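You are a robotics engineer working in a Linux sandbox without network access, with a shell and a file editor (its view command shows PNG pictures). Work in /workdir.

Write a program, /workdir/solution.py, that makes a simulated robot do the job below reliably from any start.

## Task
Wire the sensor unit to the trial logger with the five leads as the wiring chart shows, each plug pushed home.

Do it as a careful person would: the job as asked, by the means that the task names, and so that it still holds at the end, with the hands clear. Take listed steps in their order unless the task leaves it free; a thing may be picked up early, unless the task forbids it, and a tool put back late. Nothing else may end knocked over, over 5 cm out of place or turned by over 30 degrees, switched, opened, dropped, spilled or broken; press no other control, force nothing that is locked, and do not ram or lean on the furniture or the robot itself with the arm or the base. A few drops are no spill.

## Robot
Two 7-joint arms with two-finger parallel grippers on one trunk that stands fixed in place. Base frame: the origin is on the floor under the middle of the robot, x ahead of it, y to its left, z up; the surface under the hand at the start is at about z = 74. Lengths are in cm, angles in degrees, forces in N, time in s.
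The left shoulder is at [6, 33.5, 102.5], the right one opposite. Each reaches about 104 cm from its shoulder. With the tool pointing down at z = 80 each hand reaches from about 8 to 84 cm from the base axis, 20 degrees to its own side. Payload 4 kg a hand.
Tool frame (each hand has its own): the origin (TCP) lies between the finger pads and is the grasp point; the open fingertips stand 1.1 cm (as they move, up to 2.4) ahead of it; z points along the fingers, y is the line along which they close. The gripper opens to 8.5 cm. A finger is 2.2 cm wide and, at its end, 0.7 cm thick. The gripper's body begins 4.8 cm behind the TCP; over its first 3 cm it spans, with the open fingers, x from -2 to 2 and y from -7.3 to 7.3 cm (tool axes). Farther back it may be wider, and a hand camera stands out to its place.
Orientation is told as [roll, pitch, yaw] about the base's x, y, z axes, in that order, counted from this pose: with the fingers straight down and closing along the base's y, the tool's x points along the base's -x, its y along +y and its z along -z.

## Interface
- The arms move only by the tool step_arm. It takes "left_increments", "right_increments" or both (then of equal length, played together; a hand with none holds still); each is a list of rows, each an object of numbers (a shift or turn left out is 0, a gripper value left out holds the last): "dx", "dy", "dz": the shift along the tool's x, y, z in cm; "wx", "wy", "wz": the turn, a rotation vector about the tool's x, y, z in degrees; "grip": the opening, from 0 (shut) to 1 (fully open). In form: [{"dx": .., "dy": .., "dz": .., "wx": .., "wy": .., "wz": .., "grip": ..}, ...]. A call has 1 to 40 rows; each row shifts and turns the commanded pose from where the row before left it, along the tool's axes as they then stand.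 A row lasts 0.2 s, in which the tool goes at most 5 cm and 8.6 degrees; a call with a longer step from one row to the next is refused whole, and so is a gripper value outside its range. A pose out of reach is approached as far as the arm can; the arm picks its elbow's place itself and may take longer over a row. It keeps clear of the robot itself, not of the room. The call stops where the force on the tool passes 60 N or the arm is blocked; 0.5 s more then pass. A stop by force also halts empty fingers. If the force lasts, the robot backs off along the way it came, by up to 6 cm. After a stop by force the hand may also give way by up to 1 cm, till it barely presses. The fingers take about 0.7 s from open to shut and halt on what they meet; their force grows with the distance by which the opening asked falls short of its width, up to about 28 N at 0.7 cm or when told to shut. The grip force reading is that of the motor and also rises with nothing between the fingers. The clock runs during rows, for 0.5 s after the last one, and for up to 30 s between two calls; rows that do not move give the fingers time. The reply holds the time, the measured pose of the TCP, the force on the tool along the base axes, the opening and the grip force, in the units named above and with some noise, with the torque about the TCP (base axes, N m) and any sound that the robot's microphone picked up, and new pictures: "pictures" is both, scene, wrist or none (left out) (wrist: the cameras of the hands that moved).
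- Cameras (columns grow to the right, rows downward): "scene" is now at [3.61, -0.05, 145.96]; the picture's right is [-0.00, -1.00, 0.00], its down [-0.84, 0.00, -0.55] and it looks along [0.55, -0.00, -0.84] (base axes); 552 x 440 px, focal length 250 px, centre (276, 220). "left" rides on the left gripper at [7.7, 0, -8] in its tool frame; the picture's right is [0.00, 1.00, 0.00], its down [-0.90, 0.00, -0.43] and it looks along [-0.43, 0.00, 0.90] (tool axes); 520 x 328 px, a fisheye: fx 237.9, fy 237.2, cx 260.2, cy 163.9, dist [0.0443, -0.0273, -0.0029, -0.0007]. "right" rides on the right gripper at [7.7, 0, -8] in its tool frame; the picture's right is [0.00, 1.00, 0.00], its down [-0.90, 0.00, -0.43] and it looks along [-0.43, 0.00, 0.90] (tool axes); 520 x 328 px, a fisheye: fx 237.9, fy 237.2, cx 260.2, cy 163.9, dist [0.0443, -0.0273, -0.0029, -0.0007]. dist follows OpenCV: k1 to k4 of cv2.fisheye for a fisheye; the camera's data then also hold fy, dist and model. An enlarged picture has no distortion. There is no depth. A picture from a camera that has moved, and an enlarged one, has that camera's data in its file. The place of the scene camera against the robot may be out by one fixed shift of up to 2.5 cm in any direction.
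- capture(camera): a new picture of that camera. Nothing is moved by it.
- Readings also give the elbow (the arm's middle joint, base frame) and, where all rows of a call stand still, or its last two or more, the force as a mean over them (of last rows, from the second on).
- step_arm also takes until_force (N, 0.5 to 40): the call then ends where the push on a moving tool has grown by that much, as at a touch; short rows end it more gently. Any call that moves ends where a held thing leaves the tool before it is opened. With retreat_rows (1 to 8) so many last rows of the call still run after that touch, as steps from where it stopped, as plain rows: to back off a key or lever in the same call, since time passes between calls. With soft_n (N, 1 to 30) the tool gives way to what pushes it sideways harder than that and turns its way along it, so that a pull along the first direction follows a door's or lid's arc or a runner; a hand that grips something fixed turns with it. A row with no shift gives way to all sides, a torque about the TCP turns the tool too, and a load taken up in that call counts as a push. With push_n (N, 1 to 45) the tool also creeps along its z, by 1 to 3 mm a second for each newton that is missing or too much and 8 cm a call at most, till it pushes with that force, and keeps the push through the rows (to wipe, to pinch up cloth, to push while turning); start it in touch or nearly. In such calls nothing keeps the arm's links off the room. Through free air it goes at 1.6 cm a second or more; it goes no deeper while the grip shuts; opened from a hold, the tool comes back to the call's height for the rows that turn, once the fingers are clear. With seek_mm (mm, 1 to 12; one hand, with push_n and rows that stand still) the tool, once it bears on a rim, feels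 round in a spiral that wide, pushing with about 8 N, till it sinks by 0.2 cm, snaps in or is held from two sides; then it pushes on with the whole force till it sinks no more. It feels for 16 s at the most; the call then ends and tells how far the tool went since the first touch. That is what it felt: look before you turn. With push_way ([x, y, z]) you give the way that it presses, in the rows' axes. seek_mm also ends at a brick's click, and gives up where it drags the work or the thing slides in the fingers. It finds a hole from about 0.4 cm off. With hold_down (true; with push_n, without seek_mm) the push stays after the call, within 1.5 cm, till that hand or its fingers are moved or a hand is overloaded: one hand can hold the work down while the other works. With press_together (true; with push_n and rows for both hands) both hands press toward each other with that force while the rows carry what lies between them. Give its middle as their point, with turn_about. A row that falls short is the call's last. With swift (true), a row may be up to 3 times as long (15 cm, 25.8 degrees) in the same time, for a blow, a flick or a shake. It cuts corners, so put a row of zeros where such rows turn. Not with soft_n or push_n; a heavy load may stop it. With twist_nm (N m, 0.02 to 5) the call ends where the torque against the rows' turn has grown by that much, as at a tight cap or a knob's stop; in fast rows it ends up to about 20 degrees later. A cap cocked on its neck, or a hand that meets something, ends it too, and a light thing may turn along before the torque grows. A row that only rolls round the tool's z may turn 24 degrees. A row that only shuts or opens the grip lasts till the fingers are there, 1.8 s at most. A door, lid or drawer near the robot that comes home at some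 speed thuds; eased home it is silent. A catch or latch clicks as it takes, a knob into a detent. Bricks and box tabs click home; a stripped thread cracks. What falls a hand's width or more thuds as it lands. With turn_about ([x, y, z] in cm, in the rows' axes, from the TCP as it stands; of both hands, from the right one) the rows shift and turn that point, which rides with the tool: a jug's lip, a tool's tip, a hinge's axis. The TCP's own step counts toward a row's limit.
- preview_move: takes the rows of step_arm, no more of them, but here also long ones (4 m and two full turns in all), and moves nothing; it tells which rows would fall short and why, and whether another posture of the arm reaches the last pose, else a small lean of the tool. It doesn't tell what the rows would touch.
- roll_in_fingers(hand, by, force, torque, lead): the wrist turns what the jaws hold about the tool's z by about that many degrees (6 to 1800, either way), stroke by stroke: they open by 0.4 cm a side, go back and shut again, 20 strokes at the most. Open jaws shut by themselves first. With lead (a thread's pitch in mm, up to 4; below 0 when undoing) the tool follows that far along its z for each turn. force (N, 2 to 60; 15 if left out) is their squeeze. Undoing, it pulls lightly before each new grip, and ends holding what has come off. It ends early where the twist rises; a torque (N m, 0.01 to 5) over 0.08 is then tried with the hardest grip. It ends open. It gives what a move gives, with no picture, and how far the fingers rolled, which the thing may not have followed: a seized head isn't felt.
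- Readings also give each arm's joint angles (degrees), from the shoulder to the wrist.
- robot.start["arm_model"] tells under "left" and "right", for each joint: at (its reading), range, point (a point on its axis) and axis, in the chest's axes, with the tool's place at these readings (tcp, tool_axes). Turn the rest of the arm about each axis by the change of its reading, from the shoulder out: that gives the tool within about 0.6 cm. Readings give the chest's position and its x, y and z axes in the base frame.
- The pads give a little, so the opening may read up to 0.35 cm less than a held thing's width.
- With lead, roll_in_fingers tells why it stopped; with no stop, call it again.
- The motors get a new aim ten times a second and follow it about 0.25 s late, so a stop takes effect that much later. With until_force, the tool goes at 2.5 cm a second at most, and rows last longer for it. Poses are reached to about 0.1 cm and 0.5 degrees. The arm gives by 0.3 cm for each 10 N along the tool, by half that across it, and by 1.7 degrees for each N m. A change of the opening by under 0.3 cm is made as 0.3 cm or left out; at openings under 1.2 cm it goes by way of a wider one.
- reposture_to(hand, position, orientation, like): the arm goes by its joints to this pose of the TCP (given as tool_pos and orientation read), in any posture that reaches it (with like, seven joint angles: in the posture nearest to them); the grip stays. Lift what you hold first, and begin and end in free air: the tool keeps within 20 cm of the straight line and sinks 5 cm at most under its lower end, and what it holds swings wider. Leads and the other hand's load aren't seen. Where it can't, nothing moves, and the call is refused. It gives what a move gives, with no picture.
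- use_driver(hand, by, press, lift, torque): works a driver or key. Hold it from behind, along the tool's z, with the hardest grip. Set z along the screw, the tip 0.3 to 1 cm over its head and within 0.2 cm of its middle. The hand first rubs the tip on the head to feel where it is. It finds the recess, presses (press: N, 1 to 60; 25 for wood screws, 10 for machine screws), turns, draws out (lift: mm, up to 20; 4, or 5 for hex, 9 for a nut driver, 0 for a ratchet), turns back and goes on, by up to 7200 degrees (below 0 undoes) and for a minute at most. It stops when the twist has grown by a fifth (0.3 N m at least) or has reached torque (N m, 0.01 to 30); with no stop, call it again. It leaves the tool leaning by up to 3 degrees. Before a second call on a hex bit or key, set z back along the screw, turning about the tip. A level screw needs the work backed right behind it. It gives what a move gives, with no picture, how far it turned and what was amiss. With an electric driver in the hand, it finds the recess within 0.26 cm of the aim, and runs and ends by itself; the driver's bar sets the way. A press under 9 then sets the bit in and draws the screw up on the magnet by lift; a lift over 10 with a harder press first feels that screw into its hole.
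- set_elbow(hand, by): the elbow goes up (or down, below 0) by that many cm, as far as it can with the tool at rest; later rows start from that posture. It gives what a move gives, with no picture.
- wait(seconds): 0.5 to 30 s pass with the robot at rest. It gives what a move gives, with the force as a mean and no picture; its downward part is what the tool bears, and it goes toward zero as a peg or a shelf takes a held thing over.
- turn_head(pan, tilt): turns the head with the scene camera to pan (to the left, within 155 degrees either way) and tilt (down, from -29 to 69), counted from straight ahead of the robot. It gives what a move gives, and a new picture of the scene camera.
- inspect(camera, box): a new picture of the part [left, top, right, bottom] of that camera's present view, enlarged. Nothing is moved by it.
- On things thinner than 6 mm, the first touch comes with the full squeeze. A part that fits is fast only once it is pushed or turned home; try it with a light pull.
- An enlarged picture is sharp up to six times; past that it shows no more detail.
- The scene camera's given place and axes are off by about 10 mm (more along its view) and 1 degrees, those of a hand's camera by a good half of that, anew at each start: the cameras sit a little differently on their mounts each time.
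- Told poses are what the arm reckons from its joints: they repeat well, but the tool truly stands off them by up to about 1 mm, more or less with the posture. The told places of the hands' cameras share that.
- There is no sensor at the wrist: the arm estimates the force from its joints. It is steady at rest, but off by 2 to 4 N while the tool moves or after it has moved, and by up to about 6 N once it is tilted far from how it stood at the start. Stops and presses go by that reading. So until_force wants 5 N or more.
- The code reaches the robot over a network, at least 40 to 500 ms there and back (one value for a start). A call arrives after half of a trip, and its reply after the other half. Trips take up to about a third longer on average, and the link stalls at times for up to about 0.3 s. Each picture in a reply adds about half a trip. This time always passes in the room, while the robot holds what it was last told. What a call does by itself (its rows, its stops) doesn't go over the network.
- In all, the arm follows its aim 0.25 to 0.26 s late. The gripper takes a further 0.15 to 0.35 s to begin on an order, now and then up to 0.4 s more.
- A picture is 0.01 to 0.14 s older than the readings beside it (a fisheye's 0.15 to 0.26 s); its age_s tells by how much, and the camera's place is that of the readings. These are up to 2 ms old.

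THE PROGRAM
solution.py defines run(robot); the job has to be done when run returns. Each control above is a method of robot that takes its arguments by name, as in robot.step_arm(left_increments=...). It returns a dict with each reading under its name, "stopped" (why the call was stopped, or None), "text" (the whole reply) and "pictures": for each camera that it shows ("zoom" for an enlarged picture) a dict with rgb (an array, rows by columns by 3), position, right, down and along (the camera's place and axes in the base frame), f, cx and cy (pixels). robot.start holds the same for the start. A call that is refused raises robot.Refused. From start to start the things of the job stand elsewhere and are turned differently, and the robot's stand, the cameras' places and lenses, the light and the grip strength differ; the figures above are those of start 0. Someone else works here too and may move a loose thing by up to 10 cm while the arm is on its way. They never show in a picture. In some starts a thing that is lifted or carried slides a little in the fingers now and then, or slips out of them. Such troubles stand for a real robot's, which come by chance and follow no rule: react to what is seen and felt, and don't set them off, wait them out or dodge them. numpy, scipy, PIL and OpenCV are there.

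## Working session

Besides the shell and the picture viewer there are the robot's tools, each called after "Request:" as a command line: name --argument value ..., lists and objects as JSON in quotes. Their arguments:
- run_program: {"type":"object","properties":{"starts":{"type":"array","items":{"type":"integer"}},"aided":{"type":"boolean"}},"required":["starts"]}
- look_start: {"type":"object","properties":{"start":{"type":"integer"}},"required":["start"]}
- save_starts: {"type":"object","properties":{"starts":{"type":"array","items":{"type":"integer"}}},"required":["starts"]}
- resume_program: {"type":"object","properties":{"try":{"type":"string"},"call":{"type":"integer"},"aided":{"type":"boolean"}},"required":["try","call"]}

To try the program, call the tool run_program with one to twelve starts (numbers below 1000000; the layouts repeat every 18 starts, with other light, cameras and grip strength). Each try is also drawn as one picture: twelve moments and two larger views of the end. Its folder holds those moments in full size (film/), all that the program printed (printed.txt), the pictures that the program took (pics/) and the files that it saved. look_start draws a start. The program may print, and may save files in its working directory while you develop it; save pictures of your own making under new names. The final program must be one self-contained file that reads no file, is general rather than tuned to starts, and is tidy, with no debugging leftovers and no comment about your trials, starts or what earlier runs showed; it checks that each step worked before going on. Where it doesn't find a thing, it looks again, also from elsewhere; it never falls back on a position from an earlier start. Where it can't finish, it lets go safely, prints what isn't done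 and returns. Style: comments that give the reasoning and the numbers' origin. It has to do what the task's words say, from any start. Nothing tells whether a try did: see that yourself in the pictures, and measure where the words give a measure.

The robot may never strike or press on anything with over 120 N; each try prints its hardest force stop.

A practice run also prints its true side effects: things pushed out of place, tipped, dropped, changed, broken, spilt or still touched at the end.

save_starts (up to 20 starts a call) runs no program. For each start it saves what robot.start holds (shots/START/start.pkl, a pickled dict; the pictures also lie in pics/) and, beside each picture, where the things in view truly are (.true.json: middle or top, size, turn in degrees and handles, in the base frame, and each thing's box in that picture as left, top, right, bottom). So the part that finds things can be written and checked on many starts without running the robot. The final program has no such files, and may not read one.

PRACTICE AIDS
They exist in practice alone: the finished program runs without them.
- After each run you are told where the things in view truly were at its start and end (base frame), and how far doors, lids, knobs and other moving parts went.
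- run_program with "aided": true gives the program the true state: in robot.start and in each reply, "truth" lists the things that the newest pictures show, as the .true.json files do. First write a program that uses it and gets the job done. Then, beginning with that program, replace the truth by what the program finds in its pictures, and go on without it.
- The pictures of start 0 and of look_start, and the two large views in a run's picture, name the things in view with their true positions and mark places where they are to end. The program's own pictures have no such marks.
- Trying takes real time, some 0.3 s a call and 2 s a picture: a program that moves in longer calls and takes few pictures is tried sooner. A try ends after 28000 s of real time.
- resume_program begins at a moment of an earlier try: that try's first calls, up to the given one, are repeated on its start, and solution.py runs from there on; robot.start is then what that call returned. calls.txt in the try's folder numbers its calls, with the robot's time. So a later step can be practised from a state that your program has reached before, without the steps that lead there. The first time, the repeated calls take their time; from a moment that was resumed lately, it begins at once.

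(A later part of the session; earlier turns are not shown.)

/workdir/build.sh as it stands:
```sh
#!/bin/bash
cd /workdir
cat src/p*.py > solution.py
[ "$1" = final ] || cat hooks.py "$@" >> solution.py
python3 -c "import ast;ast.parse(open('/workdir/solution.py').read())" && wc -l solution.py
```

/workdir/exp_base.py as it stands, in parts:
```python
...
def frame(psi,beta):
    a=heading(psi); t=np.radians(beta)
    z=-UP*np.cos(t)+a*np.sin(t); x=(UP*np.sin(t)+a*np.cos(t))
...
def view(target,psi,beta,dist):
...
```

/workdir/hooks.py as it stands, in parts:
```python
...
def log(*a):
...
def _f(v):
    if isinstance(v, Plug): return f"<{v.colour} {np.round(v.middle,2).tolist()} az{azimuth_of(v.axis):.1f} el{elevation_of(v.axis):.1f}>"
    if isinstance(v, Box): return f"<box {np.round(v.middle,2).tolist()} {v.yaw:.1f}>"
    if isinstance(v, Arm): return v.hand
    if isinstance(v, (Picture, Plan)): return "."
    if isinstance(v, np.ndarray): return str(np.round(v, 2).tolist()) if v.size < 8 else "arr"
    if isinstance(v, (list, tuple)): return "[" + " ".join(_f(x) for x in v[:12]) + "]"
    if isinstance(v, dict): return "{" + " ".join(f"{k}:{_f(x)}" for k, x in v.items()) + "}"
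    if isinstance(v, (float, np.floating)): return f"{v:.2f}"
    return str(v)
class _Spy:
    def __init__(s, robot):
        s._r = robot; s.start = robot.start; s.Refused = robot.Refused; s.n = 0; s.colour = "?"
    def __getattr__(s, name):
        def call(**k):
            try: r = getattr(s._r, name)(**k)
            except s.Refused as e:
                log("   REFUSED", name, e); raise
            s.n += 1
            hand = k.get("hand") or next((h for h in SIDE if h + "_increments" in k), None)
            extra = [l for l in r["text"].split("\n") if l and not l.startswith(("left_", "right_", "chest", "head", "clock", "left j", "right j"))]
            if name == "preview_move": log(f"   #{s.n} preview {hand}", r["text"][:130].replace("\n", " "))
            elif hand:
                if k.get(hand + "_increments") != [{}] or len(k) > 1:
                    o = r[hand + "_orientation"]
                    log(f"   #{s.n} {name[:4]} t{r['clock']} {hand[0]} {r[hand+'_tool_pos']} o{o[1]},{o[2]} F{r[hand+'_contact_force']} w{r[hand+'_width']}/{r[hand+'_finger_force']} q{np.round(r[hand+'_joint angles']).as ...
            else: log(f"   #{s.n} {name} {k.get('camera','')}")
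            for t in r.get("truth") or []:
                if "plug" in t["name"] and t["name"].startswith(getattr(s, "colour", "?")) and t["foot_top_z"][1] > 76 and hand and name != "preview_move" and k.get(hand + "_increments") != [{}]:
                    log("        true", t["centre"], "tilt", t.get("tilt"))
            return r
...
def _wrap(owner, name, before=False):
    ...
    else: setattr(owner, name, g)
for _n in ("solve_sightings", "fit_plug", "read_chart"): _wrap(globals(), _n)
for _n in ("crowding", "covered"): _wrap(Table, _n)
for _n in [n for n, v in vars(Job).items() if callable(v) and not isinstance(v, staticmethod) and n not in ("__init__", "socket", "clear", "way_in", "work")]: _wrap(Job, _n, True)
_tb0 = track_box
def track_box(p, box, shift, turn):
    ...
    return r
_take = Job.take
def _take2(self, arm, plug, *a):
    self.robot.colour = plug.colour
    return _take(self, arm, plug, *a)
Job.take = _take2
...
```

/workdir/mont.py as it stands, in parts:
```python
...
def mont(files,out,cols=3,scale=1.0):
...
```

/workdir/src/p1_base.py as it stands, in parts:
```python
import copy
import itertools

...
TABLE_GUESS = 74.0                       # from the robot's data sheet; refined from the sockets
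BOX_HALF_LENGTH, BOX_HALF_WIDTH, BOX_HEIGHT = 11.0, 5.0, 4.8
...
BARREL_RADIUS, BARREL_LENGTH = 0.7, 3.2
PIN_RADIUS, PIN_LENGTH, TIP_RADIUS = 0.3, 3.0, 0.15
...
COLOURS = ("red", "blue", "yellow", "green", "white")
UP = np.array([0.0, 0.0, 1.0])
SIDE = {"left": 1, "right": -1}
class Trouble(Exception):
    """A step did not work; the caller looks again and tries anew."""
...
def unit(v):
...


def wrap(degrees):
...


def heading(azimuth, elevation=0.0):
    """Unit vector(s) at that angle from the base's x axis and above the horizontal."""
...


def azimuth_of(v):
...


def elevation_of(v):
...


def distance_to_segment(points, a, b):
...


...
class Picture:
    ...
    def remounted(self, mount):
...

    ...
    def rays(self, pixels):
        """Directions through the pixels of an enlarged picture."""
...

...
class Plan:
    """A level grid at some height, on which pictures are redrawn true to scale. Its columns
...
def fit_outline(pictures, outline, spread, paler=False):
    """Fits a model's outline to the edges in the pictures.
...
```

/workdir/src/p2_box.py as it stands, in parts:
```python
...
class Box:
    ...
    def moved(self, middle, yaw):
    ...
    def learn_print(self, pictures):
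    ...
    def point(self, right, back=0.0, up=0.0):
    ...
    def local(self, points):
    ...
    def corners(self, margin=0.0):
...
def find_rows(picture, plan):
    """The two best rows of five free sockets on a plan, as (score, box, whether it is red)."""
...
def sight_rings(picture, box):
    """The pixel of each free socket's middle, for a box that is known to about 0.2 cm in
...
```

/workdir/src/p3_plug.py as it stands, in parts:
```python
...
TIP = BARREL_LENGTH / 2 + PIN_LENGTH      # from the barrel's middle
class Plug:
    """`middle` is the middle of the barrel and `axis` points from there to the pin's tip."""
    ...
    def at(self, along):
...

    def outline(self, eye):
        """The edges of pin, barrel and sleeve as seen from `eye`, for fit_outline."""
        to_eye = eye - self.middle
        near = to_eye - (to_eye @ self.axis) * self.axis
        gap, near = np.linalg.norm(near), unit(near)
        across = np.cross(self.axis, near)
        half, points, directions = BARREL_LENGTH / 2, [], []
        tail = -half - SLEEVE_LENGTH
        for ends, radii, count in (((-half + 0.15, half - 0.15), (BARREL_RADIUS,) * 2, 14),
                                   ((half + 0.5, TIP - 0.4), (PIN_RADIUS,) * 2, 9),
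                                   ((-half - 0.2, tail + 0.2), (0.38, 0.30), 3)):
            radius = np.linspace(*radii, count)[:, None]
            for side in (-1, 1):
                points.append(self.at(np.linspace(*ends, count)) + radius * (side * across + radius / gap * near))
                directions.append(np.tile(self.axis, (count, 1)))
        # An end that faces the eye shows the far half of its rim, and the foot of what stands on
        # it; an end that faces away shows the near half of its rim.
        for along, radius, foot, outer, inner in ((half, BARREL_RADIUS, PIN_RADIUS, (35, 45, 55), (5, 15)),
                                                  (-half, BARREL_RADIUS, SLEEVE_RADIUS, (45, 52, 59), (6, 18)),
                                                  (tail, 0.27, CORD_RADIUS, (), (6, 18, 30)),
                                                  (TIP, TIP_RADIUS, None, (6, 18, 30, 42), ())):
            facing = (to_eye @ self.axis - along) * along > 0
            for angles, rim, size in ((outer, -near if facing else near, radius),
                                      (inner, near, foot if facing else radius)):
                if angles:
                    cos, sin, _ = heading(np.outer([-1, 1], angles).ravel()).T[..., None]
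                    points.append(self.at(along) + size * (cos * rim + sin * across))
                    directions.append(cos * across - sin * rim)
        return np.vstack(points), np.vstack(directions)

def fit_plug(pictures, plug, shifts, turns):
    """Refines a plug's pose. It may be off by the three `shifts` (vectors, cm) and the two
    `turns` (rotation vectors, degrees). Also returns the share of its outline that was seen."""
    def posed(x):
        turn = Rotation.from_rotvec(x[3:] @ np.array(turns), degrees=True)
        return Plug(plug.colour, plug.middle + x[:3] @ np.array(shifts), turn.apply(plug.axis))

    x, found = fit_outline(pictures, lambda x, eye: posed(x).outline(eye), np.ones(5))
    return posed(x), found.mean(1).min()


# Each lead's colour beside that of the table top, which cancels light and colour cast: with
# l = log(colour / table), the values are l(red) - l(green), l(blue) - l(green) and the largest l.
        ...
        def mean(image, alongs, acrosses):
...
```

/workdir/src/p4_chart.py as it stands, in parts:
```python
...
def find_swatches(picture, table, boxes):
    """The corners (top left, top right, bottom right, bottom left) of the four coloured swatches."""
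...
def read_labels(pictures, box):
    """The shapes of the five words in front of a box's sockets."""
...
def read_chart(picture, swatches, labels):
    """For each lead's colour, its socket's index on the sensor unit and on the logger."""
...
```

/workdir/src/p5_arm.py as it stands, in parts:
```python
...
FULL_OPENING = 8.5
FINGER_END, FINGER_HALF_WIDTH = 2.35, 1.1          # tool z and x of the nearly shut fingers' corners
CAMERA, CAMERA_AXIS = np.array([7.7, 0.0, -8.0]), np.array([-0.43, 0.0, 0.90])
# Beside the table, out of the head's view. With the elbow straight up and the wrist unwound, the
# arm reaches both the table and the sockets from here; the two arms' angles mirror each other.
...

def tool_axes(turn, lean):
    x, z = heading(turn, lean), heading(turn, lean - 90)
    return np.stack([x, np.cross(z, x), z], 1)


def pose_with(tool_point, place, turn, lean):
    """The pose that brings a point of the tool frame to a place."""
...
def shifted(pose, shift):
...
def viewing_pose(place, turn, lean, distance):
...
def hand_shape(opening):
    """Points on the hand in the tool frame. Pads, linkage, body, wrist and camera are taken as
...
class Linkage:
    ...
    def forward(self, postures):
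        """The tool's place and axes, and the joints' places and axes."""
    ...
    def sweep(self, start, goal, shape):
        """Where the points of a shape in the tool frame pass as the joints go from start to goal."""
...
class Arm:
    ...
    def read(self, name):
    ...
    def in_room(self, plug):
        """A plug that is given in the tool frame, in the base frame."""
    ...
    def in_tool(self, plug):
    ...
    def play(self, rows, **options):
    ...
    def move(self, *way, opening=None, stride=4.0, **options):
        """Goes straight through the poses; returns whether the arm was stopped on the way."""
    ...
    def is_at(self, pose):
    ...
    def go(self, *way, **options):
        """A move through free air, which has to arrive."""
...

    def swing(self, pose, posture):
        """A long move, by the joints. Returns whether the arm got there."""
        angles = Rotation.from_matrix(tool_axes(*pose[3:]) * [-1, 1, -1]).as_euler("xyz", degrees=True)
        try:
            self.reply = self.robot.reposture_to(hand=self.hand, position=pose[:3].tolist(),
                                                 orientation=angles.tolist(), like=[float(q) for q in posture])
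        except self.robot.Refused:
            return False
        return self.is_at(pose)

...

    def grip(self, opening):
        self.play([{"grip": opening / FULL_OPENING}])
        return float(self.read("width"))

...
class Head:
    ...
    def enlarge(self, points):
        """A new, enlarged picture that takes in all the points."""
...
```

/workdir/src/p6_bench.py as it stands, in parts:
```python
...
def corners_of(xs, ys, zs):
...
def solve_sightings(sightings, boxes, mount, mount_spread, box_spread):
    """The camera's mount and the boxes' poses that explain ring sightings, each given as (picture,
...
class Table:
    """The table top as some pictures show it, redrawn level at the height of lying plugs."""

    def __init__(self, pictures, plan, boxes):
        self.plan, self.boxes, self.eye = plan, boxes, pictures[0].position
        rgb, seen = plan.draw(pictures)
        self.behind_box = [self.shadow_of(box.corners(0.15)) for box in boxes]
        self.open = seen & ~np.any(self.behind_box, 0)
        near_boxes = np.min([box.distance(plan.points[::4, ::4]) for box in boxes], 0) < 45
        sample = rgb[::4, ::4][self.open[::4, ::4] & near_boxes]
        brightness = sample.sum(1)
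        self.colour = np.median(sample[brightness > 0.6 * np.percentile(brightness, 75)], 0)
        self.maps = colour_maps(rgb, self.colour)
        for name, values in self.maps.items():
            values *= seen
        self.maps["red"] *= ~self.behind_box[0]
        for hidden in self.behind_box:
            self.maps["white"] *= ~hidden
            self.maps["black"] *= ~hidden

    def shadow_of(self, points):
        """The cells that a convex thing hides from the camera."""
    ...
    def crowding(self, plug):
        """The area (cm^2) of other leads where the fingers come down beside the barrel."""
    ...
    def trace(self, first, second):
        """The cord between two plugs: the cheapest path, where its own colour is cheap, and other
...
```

View /workdir/v/a.png

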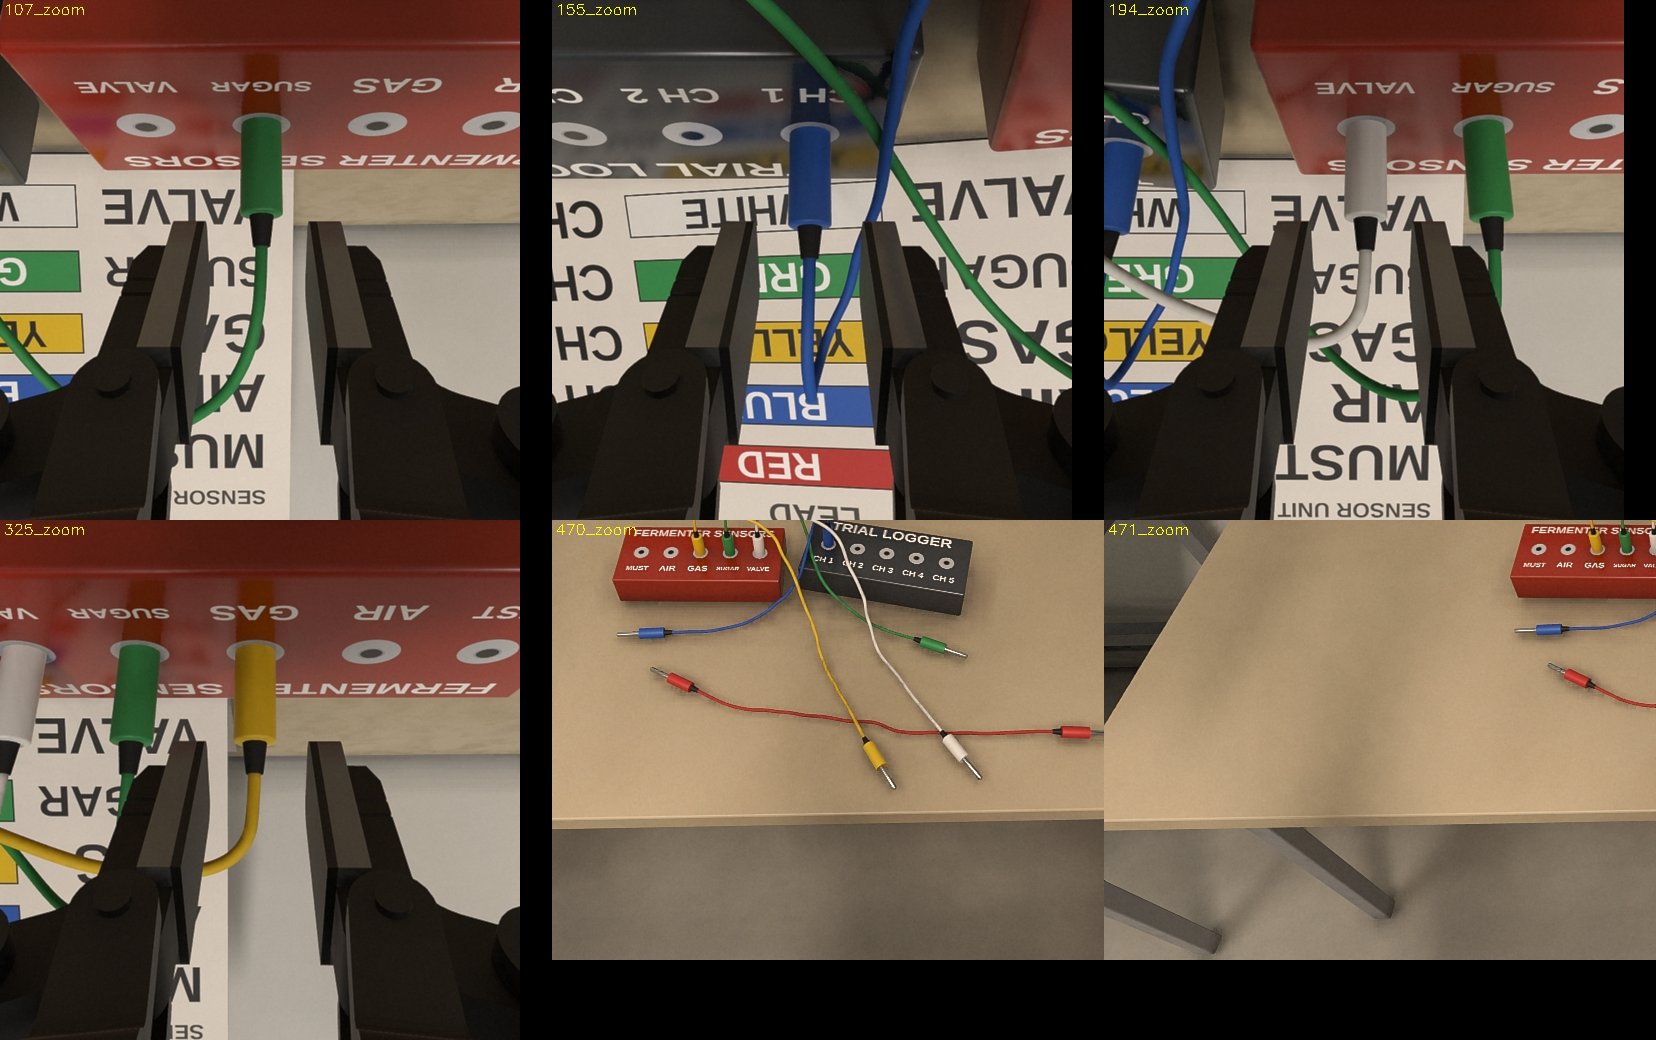

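```bash
cd /workdir && python3 - <<'EOF'
s=open('src/p3_plug.py').read()
s=s.replace('''    def outline(self, eye):
        """The edges of pin, barrel and sleeve as seen from `eye`, for fit_outline."""''','''    def outline(self, eye, with_pin):
        """The edges of barrel, sleeve and pin as seen from `eye`, for fit_outline."""''')
s=s.replace('''                                   ((half + 0.5, TIP - 0.4), (PIN_RADIUS,) * 2, 9),
                                   ((-half - 0.2, tail + 0.2), (0.38, 0.30), 3)):''','''                                   ((-half - 0.2, tail + 0.2), (0.38, 0.30), 3),
                                   ((half + 0.5, TIP - 0.4), (PIN_RADIUS,) * 2, 9))[:2 + with_pin]:''')
s=s.replace("(TIP, TIP_RADIUS, None, (6, 18, 30, 42), ())):","(TIP, TIP_RADIUS, None, (6, 18, 30, 42), ()))[:3 + with_pin]:")
i=s.index('def fit_plug'); j=s.index("# Each lead's colour")
s=s[:i]+'''def fit_plug(pictures, plug, shifts, turns, pivot=0.0, with_pin=True):
    """Refines a plug's pose. It may be off by the three `shifts` (vectors, cm) and the two `turns`
    (rotation vectors, degrees) about the point `pivot` cm along it. Also returns the share of
    its outline that was seen."""
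    def posed(x):
        axis = Rotation.from_rotvec(x[3:] @ np.array(turns), degrees=True).apply(plug.axis)
        return Plug(plug.colour, plug.at(pivot) + x[:3] @ np.array(shifts) - pivot * axis, axis)

    x, found = fit_outline(pictures, lambda x, eye: posed(x).outline(eye, with_pin), np.ones(5))
    return posed(x), found.mean(1).min()


def measure_rise(picture, colour, socket):
    """How far the plug in a socket stands above home, or None if none is seen there."""
    home = socket + BARREL_LENGTH / 2 * UP
    toward = unit((picture.position - socket) * [1, 1, 0])
    across = np.cross(UP, toward)
    plug, seen = fit_plug([picture], Plug(colour, home + 0.5 * UP, -UP), [UP, 0.02 * toward, 0.12 * across],
                          [2 * toward, across], pivot=BARREL_LENGTH / 2, with_pin=False)
    return plug.middle[2] - home[2] if seen > 0.6 else None


'''+s[j:]
open('src/p3_plug.py','w').write(s)

s=open('src/p5_arm.py').read()
i=s.index('# Beside the table'); j=s.index('def tool_axes')
s=s[:i]+'''# Beside the table and out of the head's view. With the elbow outward and the wrist bent this way,
# the joints are mid-range at both the table and the sockets. The two arms' angles are the same.
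REST_POSE, REST_JOINTS = np.array([42.0, 54.0, 102.0, 115.0, 28.0]), np.array([-46, 28, -50, 93, -135, -86, 48])


'''+s[j:]
i=s.index('    def swing(self'); j=s.index('    def grip(self')
s=s[:i]+'''    def swing(self, posture, pose):
        """A long move by the joints. It goes in legs on which the tool keeps near a straight
        line, as the robot would otherwise make detours of its own."""
        path = np.linspace(self.posture, posture, 13)
        places, axes, _, _ = self.linkage.forward(path)
        places[-1], axes[-1] = pose[:3], tool_axes(*pose[3:])
        here = 0
        while here < 12:
            goal = max(k for k in range(here + 1, 13)
                       if distance_to_segment(places[here:k + 1], places[here], places[k]).max() < 12
                       and places[here:k + 1, 2].min() > places[[here, k], 2].min() - 3)
            angles = Rotation.from_matrix(axes[goal] * [-1, 1, -1]).as_euler("xyz", degrees=True)
            try:
                self.reply = self.robot.reposture_to(hand=self.hand, position=places[goal].tolist(),
                                                     orientation=angles.tolist(), like=path[goal].tolist())
            except self.robot.Refused as refusal:
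                raise Trouble(f"the {self.hand} arm finds no way") from refusal
            if self.reply["stopped"]:
                break
            here = goal
        if not self.is_at(pose):
            raise Trouble(f"the {self.hand} arm did not get where it was sent")

'''+s[j:]
open('src/p5_arm.py','w').write(s)

s=open('src/p6_bench.py').read()
s=s.replace("def __init__(self, pictures, plan, boxes):","def __init__(self, pictures, plan, boxes, standing):")
s=s.replace('''        for name, values in self.maps.items():
            values *= seen
''','''        for socket in standing:                    # plugs that are in are no longer looked for
            seen &= ~self.shadow_of(socket + corners_of((-1.2, 1.2), (-1.2, 1.2), (0, 4.5)))
        for values in self.maps.values():
            values *= seen
''')
s+='''
    def room(self, colour):
        """For each cell, how far it is from the nearest other lead."""
        others = np.max([self.maps[other] for other in COLOURS if other != colour], 0)
        return cv2.distanceTransform((others < 0.5).astype(np.uint8), cv2.DIST_L2, 5) * self.plan.step

    def pinned(self, cord):
        """The index of a box that stands on the cord, if any, and the middle of what is under it."""
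        for which, box in enumerate(self.boxes):
            under = box.distance(cord) < -0.05
            if under.sum() * 2 * self.plan.step > 1.5:
                return which, cord[under].mean(0)
        return None
'''
open('src/p6_bench.py','w').write(s)
EOF
cat > src/p7_job.py <<'EOF'


# ---------------------------------------------------------------------------
# Grips
# ---------------------------------------------------------------------------
# For plugging in, a lying plug is taken with the hand leaning along it. Turned upright, it then
# hangs clear of the gripper's body, is pushed largely along the fingers and is in full view of
# the hand's camera. Other leans than the first serve where the wrist or the elbow is at its end.
LEANS = {50.0: 0, 60.0: 8, 40.0: 15}               # degrees: cost
GRIP_DEPTH = 0.55         # of the fingers' lower corner under the plug's axis: 0.15 cm over the table
GRIP_MARGIN = 1.0         # of the fingers from the barrel's front, as it slips about 0.5 cm when pushed
PICK_OPENING, RELEASE_OPENING = 2.8, 2.2           # the latter clears plugs in the next sockets
CLOSE_UP = [160, 104, 360, 304]                    # the part of a hand picture round the held plug


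def leaning_hold(colour, lean):
    """The plug in the tool frame, as it is meant to be held for plugging in."""
    axis = np.array([np.cos(np.radians(lean)), 0, np.sin(np.radians(lean))])
    ahead = GRIP_MARGIN + 2 * FINGER_HALF_WIDTH * axis[0] - BARREL_LENGTH / 2
    return Plug(colour, [-FINGER_HALF_WIDTH, 0, FINGER_END] + GRIP_DEPTH * np.cross([0, 1, 0], axis) + ahead * axis, axis)


def square_hold(colour, sense):
    """For shifting a plug, it is held from straight above, with the fingertips over any cords."""
    return Plug(colour, [0, 0, FINGER_END - 0.3], [sense, 0, 0])


def pose_holding(held, plug):
    """The pose in which the held plug lies where `plug` does."""
    sense = np.sign(held.axis[0])
    lean = np.degrees(np.arctan(held.axis[2] / held.axis[0])) + sense * elevation_of(plug.axis)
    return pose_with(held.middle, plug.middle, azimuth_of(sense * plug.axis), lean)


def upright_pose(held, tip, turn):
    """The pose in which the held plug points straight down with its tip at that place."""
    return pose_with(held.at(TIP), tip, turn, np.degrees(np.arctan2(held.axis[2], held.axis[0])) - 90)


def way_down(grasp):
    """From high over a plug, by a pose from which the camera sees it ahead of the fingers."""
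    return [shifted(grasp, 13 * UP), shifted(grasp, 7 * UP - 3 * heading(grasp[3])), grasp]


def way_in(held, socket, turn, back, lean):
    """From in front of a socket to just over it, and on to where the plug is home."""
    front = upright_pose(held, socket + back * heading(turn) + 6 * UP, turn) + [0, 0, lean / 10, 0, lean]
    return [front, upright_pose(held, socket + 0.8 * UP, turn), upright_pose(held, socket - 4 * UP, turn)]


def travel_cost(start, goal):
    change = np.abs(goal - start)
    return 0.1 * change.max(-1) + 0.03 * change.sum(-1)


# ---------------------------------------------------------------------------
# The job
# ---------------------------------------------------------------------------
class Job:
    def __init__(self, robot):
        self.robot = robot
        self.arms = [Arm(robot, hand) for hand in SIDE]
        self.head = self.chart = self.table = None
        self.boxes = []                            # the sensor unit, then the logger
        self.height = TABLE_GUESS
        self.plugged = set()                       # (colour, box index)
        self.attempts = Counter()

    def socket(self, colour, which):
        return self.boxes[which].socket(self.chart[colour][which])

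    # --- Moving about --------------------------------------------------------------------------
    def gap(self, points):
        """How far points keep from the boxes, and from the chart, which stands some 4 cm or more
        behind them and is under 40 cm high."""
        if not self.boxes:
            return np.inf
        behind = np.min([box.local(points)[..., 1] for box in self.boxes], 0) - BOX_HALF_WIDTH
        aside = np.min([np.abs(box.local(points)[..., 0]) for box in self.boxes], 0) - 32
        chart = np.max([4 - behind, points[..., 2] - self.height - 40, aside], 0)
        return min(chart.min(), *(box.distance(points).min() for box in self.boxes))

    def fits(self, pose, opening, margin=0.25):
        return self.gap(pose[:3] + hand_shape(opening) @ tool_axes(*pose[3:]).T) > margin

    def free_swing(self, arm, start, goal):
        """Whether the hand stays well over the boxes and plugs on the way between two postures."""
        points = arm.linkage.sweep(start, goal, hand_shape(3.0))
        lowest = min(points[[0, -1], :, 2].min() - 2, self.height + 12)
        return points[..., 2].min() > lowest and self.gap(points) > 1

    def posture_for(self, arm, way):
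        """The cost and the best posture to swing to, from which rows can go on along a way."""
        postures, cost = arm.linkage.postures(way)
        cost = cost + travel_cost(arm.posture, postures)
        for k in np.argsort(cost)[:20]:
            if self.free_swing(arm, arm.posture, postures[k]):
                return cost[k], postures[k]
        return np.inf, None

    def rest(self, arm):
        """Up out of the cords' way and to the resting pose, if need be by way of a few rows."""
        for attempt in range(5):
            pose = arm.pose
            if pose[2] < self.height + 12:
                arm.move(np.r_[pose[:2], self.height + 14, pose[3:]])
            if attempt == 4 or self.free_swing(arm, arm.posture, REST_JOINTS):
                with suppress(Trouble):
                    return arm.swing(REST_JOINTS, arm.rest_pose)
            toward = arm.rest_pose - arm.pose
            toward[3] = wrap(toward[3])
            arm.move(arm.pose + np.clip(toward, [-15, -15, -2, -20, -20], [15, 15, 12, 20, 20]))

    # --- Getting to know the bench -------------------------------------------------------------
    def refine_box(self, which, pictures, mount):
        """Sets a box's pose by its rings, and returns which sockets were seen free."""
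        sightings = [(picture, 0, index, pixel) for picture in pictures
                     for index, pixel in sight_rings(picture, self.boxes[which])]
        if sightings:
            self.boxes[which], = solve_sightings(sightings, [self.boxes[which]], mount, np.zeros(6), [0.3, 0.3, 0.07, 1])[1]
        return {index for _, _, index, _ in sightings}

    def find_boxes(self):
        top = self.height + BOX_HEIGHT
        whole = self.head.enlarge(corners_of((40, 90), (-50, 50), (top,)))
        rows = find_rows(whole, Plan([65, 0, top], -90, (55, 30), 0.2))
        close = self.head.enlarge([box.corners(4) for _, box, _ in rows])
        rows = find_rows(close, Plan((rows[0][1].middle + rows[1][1].middle) / 2, -90, (36, 20), 0.15))
        if min(score for score, _, _ in rows) < 0.25 or rows[0][2] == rows[1][2]:
            raise Trouble("the two boxes were not found")
        self.boxes = [box for _, box, red in sorted(rows, key=lambda row: not row[2])]
        for which in (0, 1):
            self.refine_box(which, [close], self.head.mount)
            self.boxes[which].learn_print([close])

    def calibrate_hand(self, arm, which):
        """Looks at a box's rings from several sides. That gives both the box's pose and the true
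        place of the hand's camera, which is told to only about 1 cm."""
        sightings = []
        guess = box = self.boxes[which]
        for turn, lean, distance in ((90, 35, 25), (40, 30, 19), (110, 50, 19), (150, -5, 22), (185, -25, 18)):
            pose = viewing_pose(box.middle, arm.side * turn, lean, distance)
            _, posture = self.posture_for(arm, [pose, pose])
            if posture is None or not self.fits(pose, 4.0, 1.0):
                continue
            arm.swing(posture, pose)
            picture = arm.picture()
            # Until the camera's place is known, the box may seem nearer or farther than it is.
            seen, match = max((track_box([picture], box.moved(box.middle + rise * UP, box.yaw), 5, 4.5)
                               for rise in np.arange(-2, 2.1, 0.5)), key=lambda result: result[1])
            new = [(picture, 0, index, pixel) for index, pixel in sight_rings(picture, seen)]
            if match > 0.4 and len(new) >= 3:
                sightings += new
                arm.mount, (box,), miss = solve_sightings(
                    sightings, [guess], np.zeros(6), [0.6, 0.6, 0.9, 0.6, 0.6, 0.6], [3, 3, 0.2, 3])
                if miss > 0.6:
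                    raise Trouble("a box moved while it was measured")
        if len(sightings) < 13:
            raise Trouble(f"the {arm.hand} hand saw too little of the sockets")
        self.boxes[which] = box

    def calibrate_head(self):
        """Sets the head camera's place by the measured rings; returns the labels' shapes."""
        pictures = [self.head.enlarge(box.corners(2)) for box in self.boxes]
        sightings = [(picture, which, index, pixel) for which, picture in enumerate(pictures)
                     for index, pixel in sight_rings(picture, track_box([picture], self.boxes[which], 5, 4.5)[0])]
        if len(sightings) < 7:
            raise Trouble("the head saw too little of the sockets")
        mount, boxes, miss = solve_sightings(sightings, self.boxes, np.zeros(6), [1.5, 1.5, 2, 1, 1, 1], [0.08] * 3 + [0.2])
        if miss > 1 or max(np.linalg.norm(new.middle - old.middle) for new, old in zip(boxes, self.boxes)) > 0.5:
            raise Trouble("a box moved while it was measured")
        self.head.mount = mount
        for picture, box in zip(pictures, self.boxes):
            box.learn_print([picture.remounted(mount)])
        return [read_labels([picture.remounted(mount)], box) for picture, box in zip(pictures, self.boxes)]

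    def study_chart(self, labels):
        middle = (self.boxes[0].middle + self.boxes[1].middle) / 2
        wide = self.head.enlarge(middle + corners_of((5, 30), (-40, 40), (0, 30)))
        swatches = np.array(list(find_swatches(wide, self.table.colour, self.boxes).values()))
        # The words reach 0.8 swatch widths to the sides, and the white row may lie above or below.
        low, high = swatches.min((0, 1)), swatches.max((0, 1))
        margin = (high - low) * [0.9, 0.4]
        close = self.head.enlarge(wide.position + wide.rays(np.array([low - margin, high + margin])) * 100)
        self.chart = read_chart(close, find_swatches(close, self.table.colour, self.boxes), labels)

    def survey(self):
        self.find_boxes()
        for which, arm in enumerate(self.arms):
            arm.grip(FULL_OPENING)
            self.calibrate_hand(arm, which)
            self.rest(arm)
        # A box may stand on a cord, so one height alone does not tell the table's.
        self.height = float(np.median([box.middle[2] - BOX_HEIGHT for box in self.boxes] + [TABLE_GUESS]))
        labels = self.calibrate_head()
        self.look()
        self.study_chart(labels)

    def table_from(self, pictures, plan):
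        return Table(pictures, plan, self.boxes, [self.socket(*end) for end in self.plugged])

    def look(self):
        """With both arms at rest: the boxes and the table anew, as anything may have been moved."""
        far = max(box.middle[0] for box in self.boxes) + 14
        pictures = [self.head.enlarge(corners_of((27, far), band, (self.height,)))
                    for band in ((-18, 18), (16, 52), (-52, -16))]
        for which, box in enumerate(self.boxes):
            seen, match = track_box(pictures, box, 13, 36)
            if match > 0.35 and (np.linalg.norm(seen.middle - box.middle) > 0.6 or abs(seen.yaw - box.yaw) > 3):
                self.boxes[which] = track_box(pictures, seen, 1, 4.5)[0]
        plan = Plan([(far + 16) / 2, 0, self.height + BARREL_RADIUS], -90, (62, (far - 16) / 2), 0.125)
        self.table = self.table_from(pictures, plan)

    # --- Taking a plug -------------------------------------------------------------------------
    def sight_plug(self, arm, plug):
        """The plug's exact pose, from the hand over it."""
        picture = arm.picture()
        table = self.table_from([picture], Plan(plug.middle, 0, (9, 9), 0.08))
        near = [found for found in table.plugs(plug.colour, 0.6)
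                if np.linalg.norm(found.middle - plug.middle) < 2.5 and found.axis @ plug.axis > 0.9]
        if not near:
            raise Trouble(f"the {plug.colour} plug is no longer there")
        across = np.cross(UP, near[0].axis)
        plug, seen = fit_plug([picture], near[0], [0.25 * near[0].axis, 0.2 * across, 0.04 * UP], [4 * UP, across])
        if seen < 0.5:
            raise Trouble(f"the {plug.colour} plug does not lie flat")
        return Plug(plug.colour, plug.middle, plug.axis * [1, 1, 0])

    def take(self, arm, posture, held, plug, opening):
        """Closes the fingers on a plug, and returns the pose in which they did."""
        high, over, _ = way_down(pose_holding(held, plug))
        arm.swing(posture, high)
        arm.go(over, opening=5.5)
        grasp = pose_holding(held, self.sight_plug(arm, plug))
        arm.go(shifted(grasp, 3.5 * UP), shifted(grasp, 2.2 * UP), opening=opening)
        arm.move(grasp, stride=1.0, until_force=12)
        if arm.pose[2] > grasp[2] + 0.45:
            raise Trouble("the fingers came down on something")
        arm.grip(0)
        self.check_grip(arm, held)
        return grasp

    @staticmethod
    def check_grip(arm, held):
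        if abs(arm.read("width") - 2 * BARREL_RADIUS) > 0.22:
            raise Trouble(f"the {held.colour} plug is not in the fingers")

    def measure_hold(self, arm, held, picture):
        """The held plug in the tool frame. The pads let it turn and slide only in their own plane.
        Seen from one side, tilt and distance trade off, so it is first taken to have moved little."""
        self.check_grip(arm, held)
        plug, pad = arm.in_room(held), arm.axes[:, 1]
        up = np.cross(pad, plug.axis)
        (tight, seen), (loose, seen_loose) = (
            fit_plug([picture], plug, [along * plug.axis, lift * up, 0.15 * pad], [tilt * pad, 1.5 * up], pivot=-0.8)
            for along, lift, tilt in ((0.2, 0.01, 1.0), (0.6, 0.15, 10.0)))
        if max(seen, seen_loose) < 0.6:
            raise Trouble(f"the {held.colour} plug sits askew in the fingers")
        return arm.in_tool(loose if seen_loose > seen + 0.06 else tight)

    # --- Plugging in ---------------------------------------------------------------------------
    def ways_in(self, arm, held, which):
        """Postures in front of the plug's socket, as (cost, posture, settings for way_in). The hand
        comes square to the row, between its neighbours; it may turn further where none are in."""
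        index = self.chart[held.colour][which]
        hemmed = any(abs(self.chart[colour][k] - index) == 1 for colour, k in self.plugged if k == which)
        found = []
        for skew, (back, lean) in itertools.product((0, -10, 10) if hemmed else (0, -20, 20), ((9, 0), (7, 20))):
            settings = self.boxes[which].yaw - 90 + skew, back, lean
            postures, cost = arm.linkage.postures(way_in(held, self.socket(held.colour, which), *settings))
            found += [(c + abs(skew) * (0.5 + hemmed) + lean / 5, posture, settings) for c, posture in zip(cost, postures)]
        return found

    def plan_plugging(self, plug, which, ways, leans=tuple(LEANS), margin=0.25):
        """The best arm, hold and postures to bring a plug to its socket, or None. `ways` keeps
        the ways into that socket between calls."""
        plans = []
        for arm, lean in itertools.product(self.arms, leans):
            held = leaning_hold(plug.colour, lean)
            grasp = pose_holding(held, plug)
            if not self.fits(grasp, PICK_OPENING, margin):
                continue
            picks, pick_cost = arm.linkage.postures(way_down(grasp))
            if len(picks) and (arm, lean) not in ways:
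                ways[arm, lean] = self.ways_in(arm, held, which)
            if len(picks) and ways[arm, lean]:
                put_cost, puts, settings = zip(*ways[arm, lean])
                cost = (LEANS[lean] + (pick_cost + travel_cost(arm.posture, picks))[:, None] + np.array(put_cost)
                        + 2 * travel_cost(picks[:, None], np.array(puts)))
                for i, j in zip(*np.unravel_index(np.argsort(cost, None)[:30], cost.shape)):
                    if self.free_swing(arm, arm.posture, picks[i]) and self.free_swing(arm, picks[i], puts[j]):
                        plans.append((cost[i, j], arm, held, picks[i], puts[j], settings[j]))
                        break
        return min(plans, key=lambda plan: plan[0]) if plans else None

    def enter_socket(self, arm, held, which, settings):
        """From in front of the socket until the pin stands in it. Returns the hold and its depth."""
        colour, turn = held.colour, settings[0]
        self.check_grip(arm, held)
        picture = arm.picture()
        seen, match = track_box([picture], self.boxes[which], 12, 30)
        if match < 0.25:
            raise Trouble("the box is not where it was")
        self.boxes[which] = track_box([picture], seen, 1, 4.5)[0]
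        self.refine_box(which, [picture], arm.mount)
        for _ in range(3):
            arm.go(upright_pose(held, self.socket(colour, which) + 0.9 * UP, turn))
            close = arm.picture(CLOSE_UP)
            held = self.measure_hold(arm, held, close)
            self.refine_box(which, [picture, close], arm.mount)
            socket = self.socket(colour, which)
            arm.go(upright_pose(held, socket + 0.6 * UP, turn))
            # The pin goes in freely for 1 cm and then meets the socket's spring.
            arm.move(upright_pose(held, socket - 1.7 * UP, turn), stride=0.3, until_force=8)
            if socket[2] - arm.in_room(held).at(TIP)[2] < 0.6:
                arm.play([{}], push_n=10, seek_mm=5, push_way=(-UP @ arm.axes).tolist())
            depth = socket[2] - arm.in_room(held).at(TIP)[2]
            if depth >= 0.6:
                return held, depth
        raise Trouble(f"the {colour} plug did not find its socket")

    def push(self, arm, distance, turn, **options):
        """Straight down past the spring, which takes about 30 N, and eases off again. At that
        force the arm gives by 2 cm and the fingers would run forward by 0.5 cm."""
        arm.move(shifted(arm.pose, -(distance + 2.0) * UP + 0.5 * heading(turn)), stride=1.5, **options)
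        for _ in range(3):
            force = arm.read("contact_force")[2]
            if force > 8:
                arm.move(shifted(arm.pose, (force - 4) / 13 * (UP - 0.2 * heading(turn))))

    def let_go(self, arm, colour, which):
        """Opens, draws back and returns how far the plug stands above home."""
        arm.grip(RELEASE_OPENING)
        arm.move(shifted(arm.pose, -5 * arm.axes[:, 2]), stride=1.5)
        return measure_rise(arm.picture(CLOSE_UP), colour, self.socket(colour, which))

    def press_home(self, arm, colour, which, rise, turn):
        """Shuts the fingers round the sleeve and bears on the barrel's shoulder: no slip there."""
        shoulder = self.socket(colour, which) + (BARREL_LENGTH + rise + 0.3) * UP
        arm.go(pose_with([FINGER_HALF_WIDTH, 0, FINGER_END], shoulder, turn, arm.pose[4]), stride=1.5)
        arm.grip(0.5)
        self.push(arm, rise + 1.3, turn)

    def plug_in(self, plug, which, plan):
        _, arm, held, pick, put, settings = plan
        colour, grasp, carried = plug.colour, None, False
        try:
            grasp = self.take(arm, pick, held, plug, PICK_OPENING)
            arm.go(shifted(grasp, 4 * UP), stride=2.0)
            held = self.measure_hold(arm, held, arm.picture(CLOSE_UP))
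            arm.go(way_down(grasp)[0])
            carried = True
            arm.swing(put, way_in(held, self.socket(colour, which), *settings)[0])
            held, depth = self.enter_socket(arm, held, which, settings)
            self.push(arm, PIN_LENGTH - depth, settings[0])
            rise = self.let_go(arm, colour, which)
            for _ in range(2):
                if rise is not None and rise > 0.25:
                    self.press_home(arm, colour, which, rise, settings[0])
                    rise = self.let_go(arm, colour, which)
            if rise is not None:
                self.plugged.add((colour, which))
            arm.move(way_in(held, self.socket(colour, which), *settings)[0])
        except Trouble:
            if grasp is not None and arm.read("width") > 0.2:      # lay it back where it was
                with suppress(Trouble):
                    if carried:
                        arm.move(shifted(arm.pose, 3 * UP), way_in(held, self.socket(colour, which), *settings)[0])
                        arm.swing(pick, way_down(grasp)[0])
                    arm.move(shifted(grasp, 0.3 * UP), until_force=12)
            arm.grip(PICK_OPENING)
            raise
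        finally:
            self.rest(arm)

    # --- Shifting a plug that cannot be taken as it lies -----------------------------------------
    def plan_shift(self, plug, goal, arms):
        """The best arm, hold, posture and lift to move a plug to `goal`, or None."""
        plans = []
        for arm, sense in itertools.product(arms, (1, -1)):
            held = square_hold(plug.colour, sense)
            grasp, drop = pose_holding(held, plug), pose_holding(held, goal)
            drop[3] = grasp[3] + wrap(drop[3] - grasp[3])
            if self.fits(grasp, RELEASE_OPENING, 0.1):
                cost, posture = self.posture_for(arm, way_down(grasp) + [drop, shifted(drop, 13 * UP)])
                if posture is not None:
                    plans.append((cost, arm, held, posture))
        return min(plans, key=lambda plan: plan[0]) if plans else None

    def better_places(self, plug, which, anchor, reach):
        """Clear places near a plug from which it can be plugged in, handiest first. The cord comes
        from `anchor`; it must stay slack and nearly in line, or it would turn the plug back."""
        room, places = self.table.room(plug.colour), []
        for dx, dy, azimuth in itertools.product(range(-18, 19, 3), range(-18, 19, 3), range(0, 360, 15)):
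            place = Plug(plug.colour, np.r_[plug.middle[:2] + [dx, dy], self.height + BARREL_RADIUS], heading(azimuth))
            cord = (place.middle - anchor)[:2]
            bend = abs(wrap(azimuth - azimuth_of(cord)))
            if place.middle[0] > 28 and abs(place.middle[1]) < 48 and bend < 45 and np.linalg.norm(cord) < reach:
                places.append((np.hypot(dx, dy) + 0.15 * bend + 0.1 * abs(abs(wrap(azimuth)) - 90)
                               + 0.5 * max(0, reach - 6 - np.linalg.norm(cord)), place))
        ways, tried = {}, 0
        for _, place in sorted(places, key=lambda item: item[0]):
            if (np.all(self.table.along(room, place.at([-2, 0, 4])) > [3, 3, 1.2])
                    and self.gap(place.at([-2, TIP])) > 4
                    and self.fits(pose_holding(leaning_hold(plug.colour, 50.0), place), PICK_OPENING + 5)):
                plan = self.plan_plugging(place, which, ways, (50.0, 60.0))
                if plan and plan[0] < 90 + 3 * tried:
                    yield place
                tried += 1
                if tried > 40:
                    return

    def shift(self, plug, goal, plan):
        _, arm, held, posture = plan
        try:
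            grasp = self.take(arm, posture, held, plug, RELEASE_OPENING)
            drop = shifted(pose_holding(held, goal), 0.15 * UP)
            arm.move(shifted(grasp, 2.5 * UP), shifted(drop, 2.5 * UP), drop, stride=1.5)
        finally:
            arm.grip(3.5)
            self.rest(arm)

    def free_lead(self, plugs, which, spot):
        """Draws a cord out from under a box. The box would ride along on it, so the other hand
        presses on its rear edge, where that adds no weight on the cord."""
        box = self.boxes[which]
        for plug in sorted(plugs, key=lambda plug: np.linalg.norm(plug.middle - spot)):
            outward = np.sign(box.local(plug.middle)[0] - box.local(spot)[0])
            goal = Plug(plug.colour, plug.middle + 13 * heading(box.yaw - 90) - outward * heading(box.yaw), plug.axis)
            edge = box.point(np.clip(box.local(spot)[0] - 4 * outward, -7, 7), BOX_HALF_WIDTH - 0.8)
            holder, puller = self.arms if outward > 0 else self.arms[::-1]
            plan = self.plan_shift(plug, goal, [puller])
            for skew, lean in itertools.product((0, 30), (-20, -35)):
                touch = pose_with([FINGER_HALF_WIDTH, 0, FINGER_END + 0.05], edge, box.yaw - 90 + outward * -skew, lean)
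                _, posture = self.posture_for(holder, [shifted(touch, 9 * UP), touch])
                if plan and posture is not None:
                    try:
                        holder.grip(0)
                        holder.swing(posture, shifted(touch, 9 * UP))
                        holder.go(shifted(touch, 0.6 * UP))
                        holder.play([{}] * 5, push_n=22, hold_down=True, push_way=(-UP @ holder.axes).tolist())
                        self.shift(plug, goal, plan)
                    finally:
                        holder.move(shifted(holder.pose, 9 * UP))
                        self.rest(holder)
                    box.middle[2] = self.height + BOX_HEIGHT
                    return True
        return False

    # --- The order of work ---------------------------------------------------------------------
    def loose_ends(self):
        """For each loose plug, its cost, the plug, its box's index and the lead's other loose plug.
        A begun lead is finished first; then those on top go first, so that none is dragged along."""
        ends = []
        leftward = unit(self.boxes[0].middle - self.boxes[1].middle)
        for colour in COLOURS:
            free = [which for which in (0, 1) if (colour, which) not in self.plugged]
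            plugs = sorted(self.table.plugs(colour)[:len(free)], key=lambda plug: -plug.middle @ leftward) if free else []
            if len(plugs) == 2:
                covered = sum(min(length, 0.3) for length in self.table.covered(colour, self.table.trace(*plugs)).values())
                for which in free:
                    drag = np.linalg.norm(self.socket(colour, which) - plugs[1 - which].middle)
                    ends.append((100 + 200 * covered + drag / 2, plugs[which], which, plugs[1 - which]))
            elif plugs:
                which = min(free, key=lambda k: np.linalg.norm(self.socket(colour, k) - plugs[0].middle))
                ends.append((0 if len(free) == 1 else 300, plugs[0], which, None))
        return [(cost + 20 * self.attempts[plug.colour, which], plug, which, other) for cost, plug, which, other in ends]

    def step(self):
        """Does the next thing; returns False if there is nothing that can be done."""
        ends = self.loose_ends()
        for _, plug, which, other in ends:
            pinned = other and which == 0 and self.table.pinned(self.table.trace(plug, other))
            if pinned and self.attempts[plug.colour] < 3:
                self.attempts[plug.colour] += 1
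                if self.free_lead([plug, other], *pinned):
                    return True
        options = []
        for cost, plug, which, other in sorted(ends, key=lambda end: end[0]):
            if options and cost > min(option[0] for option in options):
                break
            plan = self.table.crowding(plug) < 0.08 and self.plan_plugging(plug, which, {})
            options.append((cost + (0 if plan and plan[0] < 130 else 25), plug, which, other, plan))
        for _, plug, which, other, plan in sorted(options, key=lambda option: option[0]):
            self.attempts[plug.colour, which] += 1
            if not (plan and plan[0] < 130):
                anchor, reach = (other.middle, 46) if other else (self.socket(plug.colour, 1 - which), 33)
                for goal in itertools.islice(self.better_places(plug, which, anchor, reach), 4):
                    shift = self.plan_shift(plug, goal, self.arms)
                    if shift:
                        self.shift(plug, goal, shift)
                        return True
            if plan:
                self.plug_in(plug, which, plan)
                return True
        return False

    def work(self):
        for arm in self.arms:
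            arm.move(np.r_[arm.rest_pose[0] - 6, arm.side * 45, arm.pose[2:]])
            self.rest(arm)
        self.head = Head(self.robot)
        self.survey()
        for _ in range(22):
            if len(self.plugged) == 10:
                break
            try:
                if not self.step():
                    print("nothing to do")
                    break
            except Trouble as trouble:
                print(trouble)
            self.look()


def run(robot):
    Job(robot).work()
EOF
sed -i 's/^import itertools$/import itertools\nfrom collections import Counter\nfrom contextlib import suppress/' src/p1_base.py
python3 - <<'EOF'
s=open('/workdir/hooks.py').read()
s=s.replace('("__init__", "socket", "clear", "way_in", "work")','("__init__", "socket", "gap", "fits", "free_swing", "work", "ways_in", "table_from", "better_places", "refine_box", "measure_hold", "sight_plug")')
s=s.replace('"read_chart")','"read_chart", "measure_rise")').replace('("crowding", "covered")','("crowding", "pinned")')
s=s.replace('''def _take2(self, arm, plug, *a):
    self.robot.colour = plug.colour
    return _take(self, arm, plug, *a)''','''def _take2(self, arm, p, plug, *a):
    self.robot.colour = plug.colour
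    return _take(self, arm, p, plug, *a)
_wrap(Job, "measure_hold"); _wrap(Job, "refine_box")''')
s=s.replace("if isinstance(v, np.ndarray): return str(np.round(v, 2).tolist())","if isinstance(v, np.ndarray): return str(np.round(v, 2).tolist() if v.size != 7 else np.round(v).astype(int).tolist()).replace(' ', '')")
s=s.replace('''    if isinstance(v, dict): return "{"''','''    if isinstance(v, dict) and any(isinstance(k, tuple) for k in v): return "{}"
    if isinstance(v, dict): return "{"''')
s=s.replace('''            s.n += 1
''','''            s.n += 1
            s.p = s.p + len(r.get("pictures") or {})
''').replace('s.n = 0; s.colour','s.n = 0; s.p = 0; s.colour').replace('''{name} {k.get('camera','')}")''','''{name} {k.get('camera','')} pic{s.p}")''')
open('/workdir/hooks.py','w').write(s)
EOF
cat > summ.py <<'EOF'
import sys,re,glob
for run in sys.argv[1:]:
  for d in sorted(glob.glob(f'/workdir/runs/{run}*')):
    try: L=open(d+'/log.txt').read().split('\n')
    except OSError: continue
    out=[]; t=0
    for i,l in enumerate(L):
        m=re.search(r' t([\d.]+) ',l)
        if m: t=float(m.group(1))
        if l.startswith('>> plug_in'):
            m=re.match(r'>> plug_in \[<(\w+) .*?> (\d) \[([\d.]+) (\w+) <.*?el([\d.]+)',l); out.append(f'{m[1]}{m[2]}{m[4][0].upper()}{float(m[5]):.0f}c{float(m[3]):.0f}@{i}')
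        elif l.startswith('>> shift'): out.append('SHIFT-'+l.split('<')[1].split()[0]+f'@{i}')
        elif l.startswith(('>> free_lead','>> press_home','>> rescue','>> search')): out.append(l.split()[1].upper()+f'@{i}')
        elif l.startswith('  = measure_rise'): out.append('r'+l.split()[-1])
        elif l.startswith('!!') and not (L[i-1].startswith('!!')): out.append(f'[{l[3:70]}@{i}]')
        elif 'seek' in l or 'felt' in l: out.append(f'seek@{i}')
        elif 'REFUSED' in l: out.append(f'REF@{i}')
        elif 'heard' in l and 'snap' not in l: out.append(l[l.index('heard'):][:20]+f'@{i}')
        elif l.startswith('Traceback'): out.append('CRASH '+L[-3][:100] +L[-4][:100])
    print(d.split('/')[-1],f't={t:.0f}',' '.join(out),'\n')
EOF
cat > pic.py <<'EOF'
# python3 pic.py run out cols scale n1 n2 ...   (n = pic number in log.txt; negative from the end)
import sys,glob
from mont import mont
fs=[f for f in sorted(glob.glob(f'/workdir/runs/{sys.argv[1]}/pics/*.png')) if '/000_' not in f]
mont([fs[int(n)-1 if int(n)>0 else int(n)] for n in sys.argv[5:]],sys.argv[2],int(sys.argv[3]),float(sys.argv[4]))
EOF
./build.sh; python3 -c "import solution"
```

```text
1489 solution.py
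```

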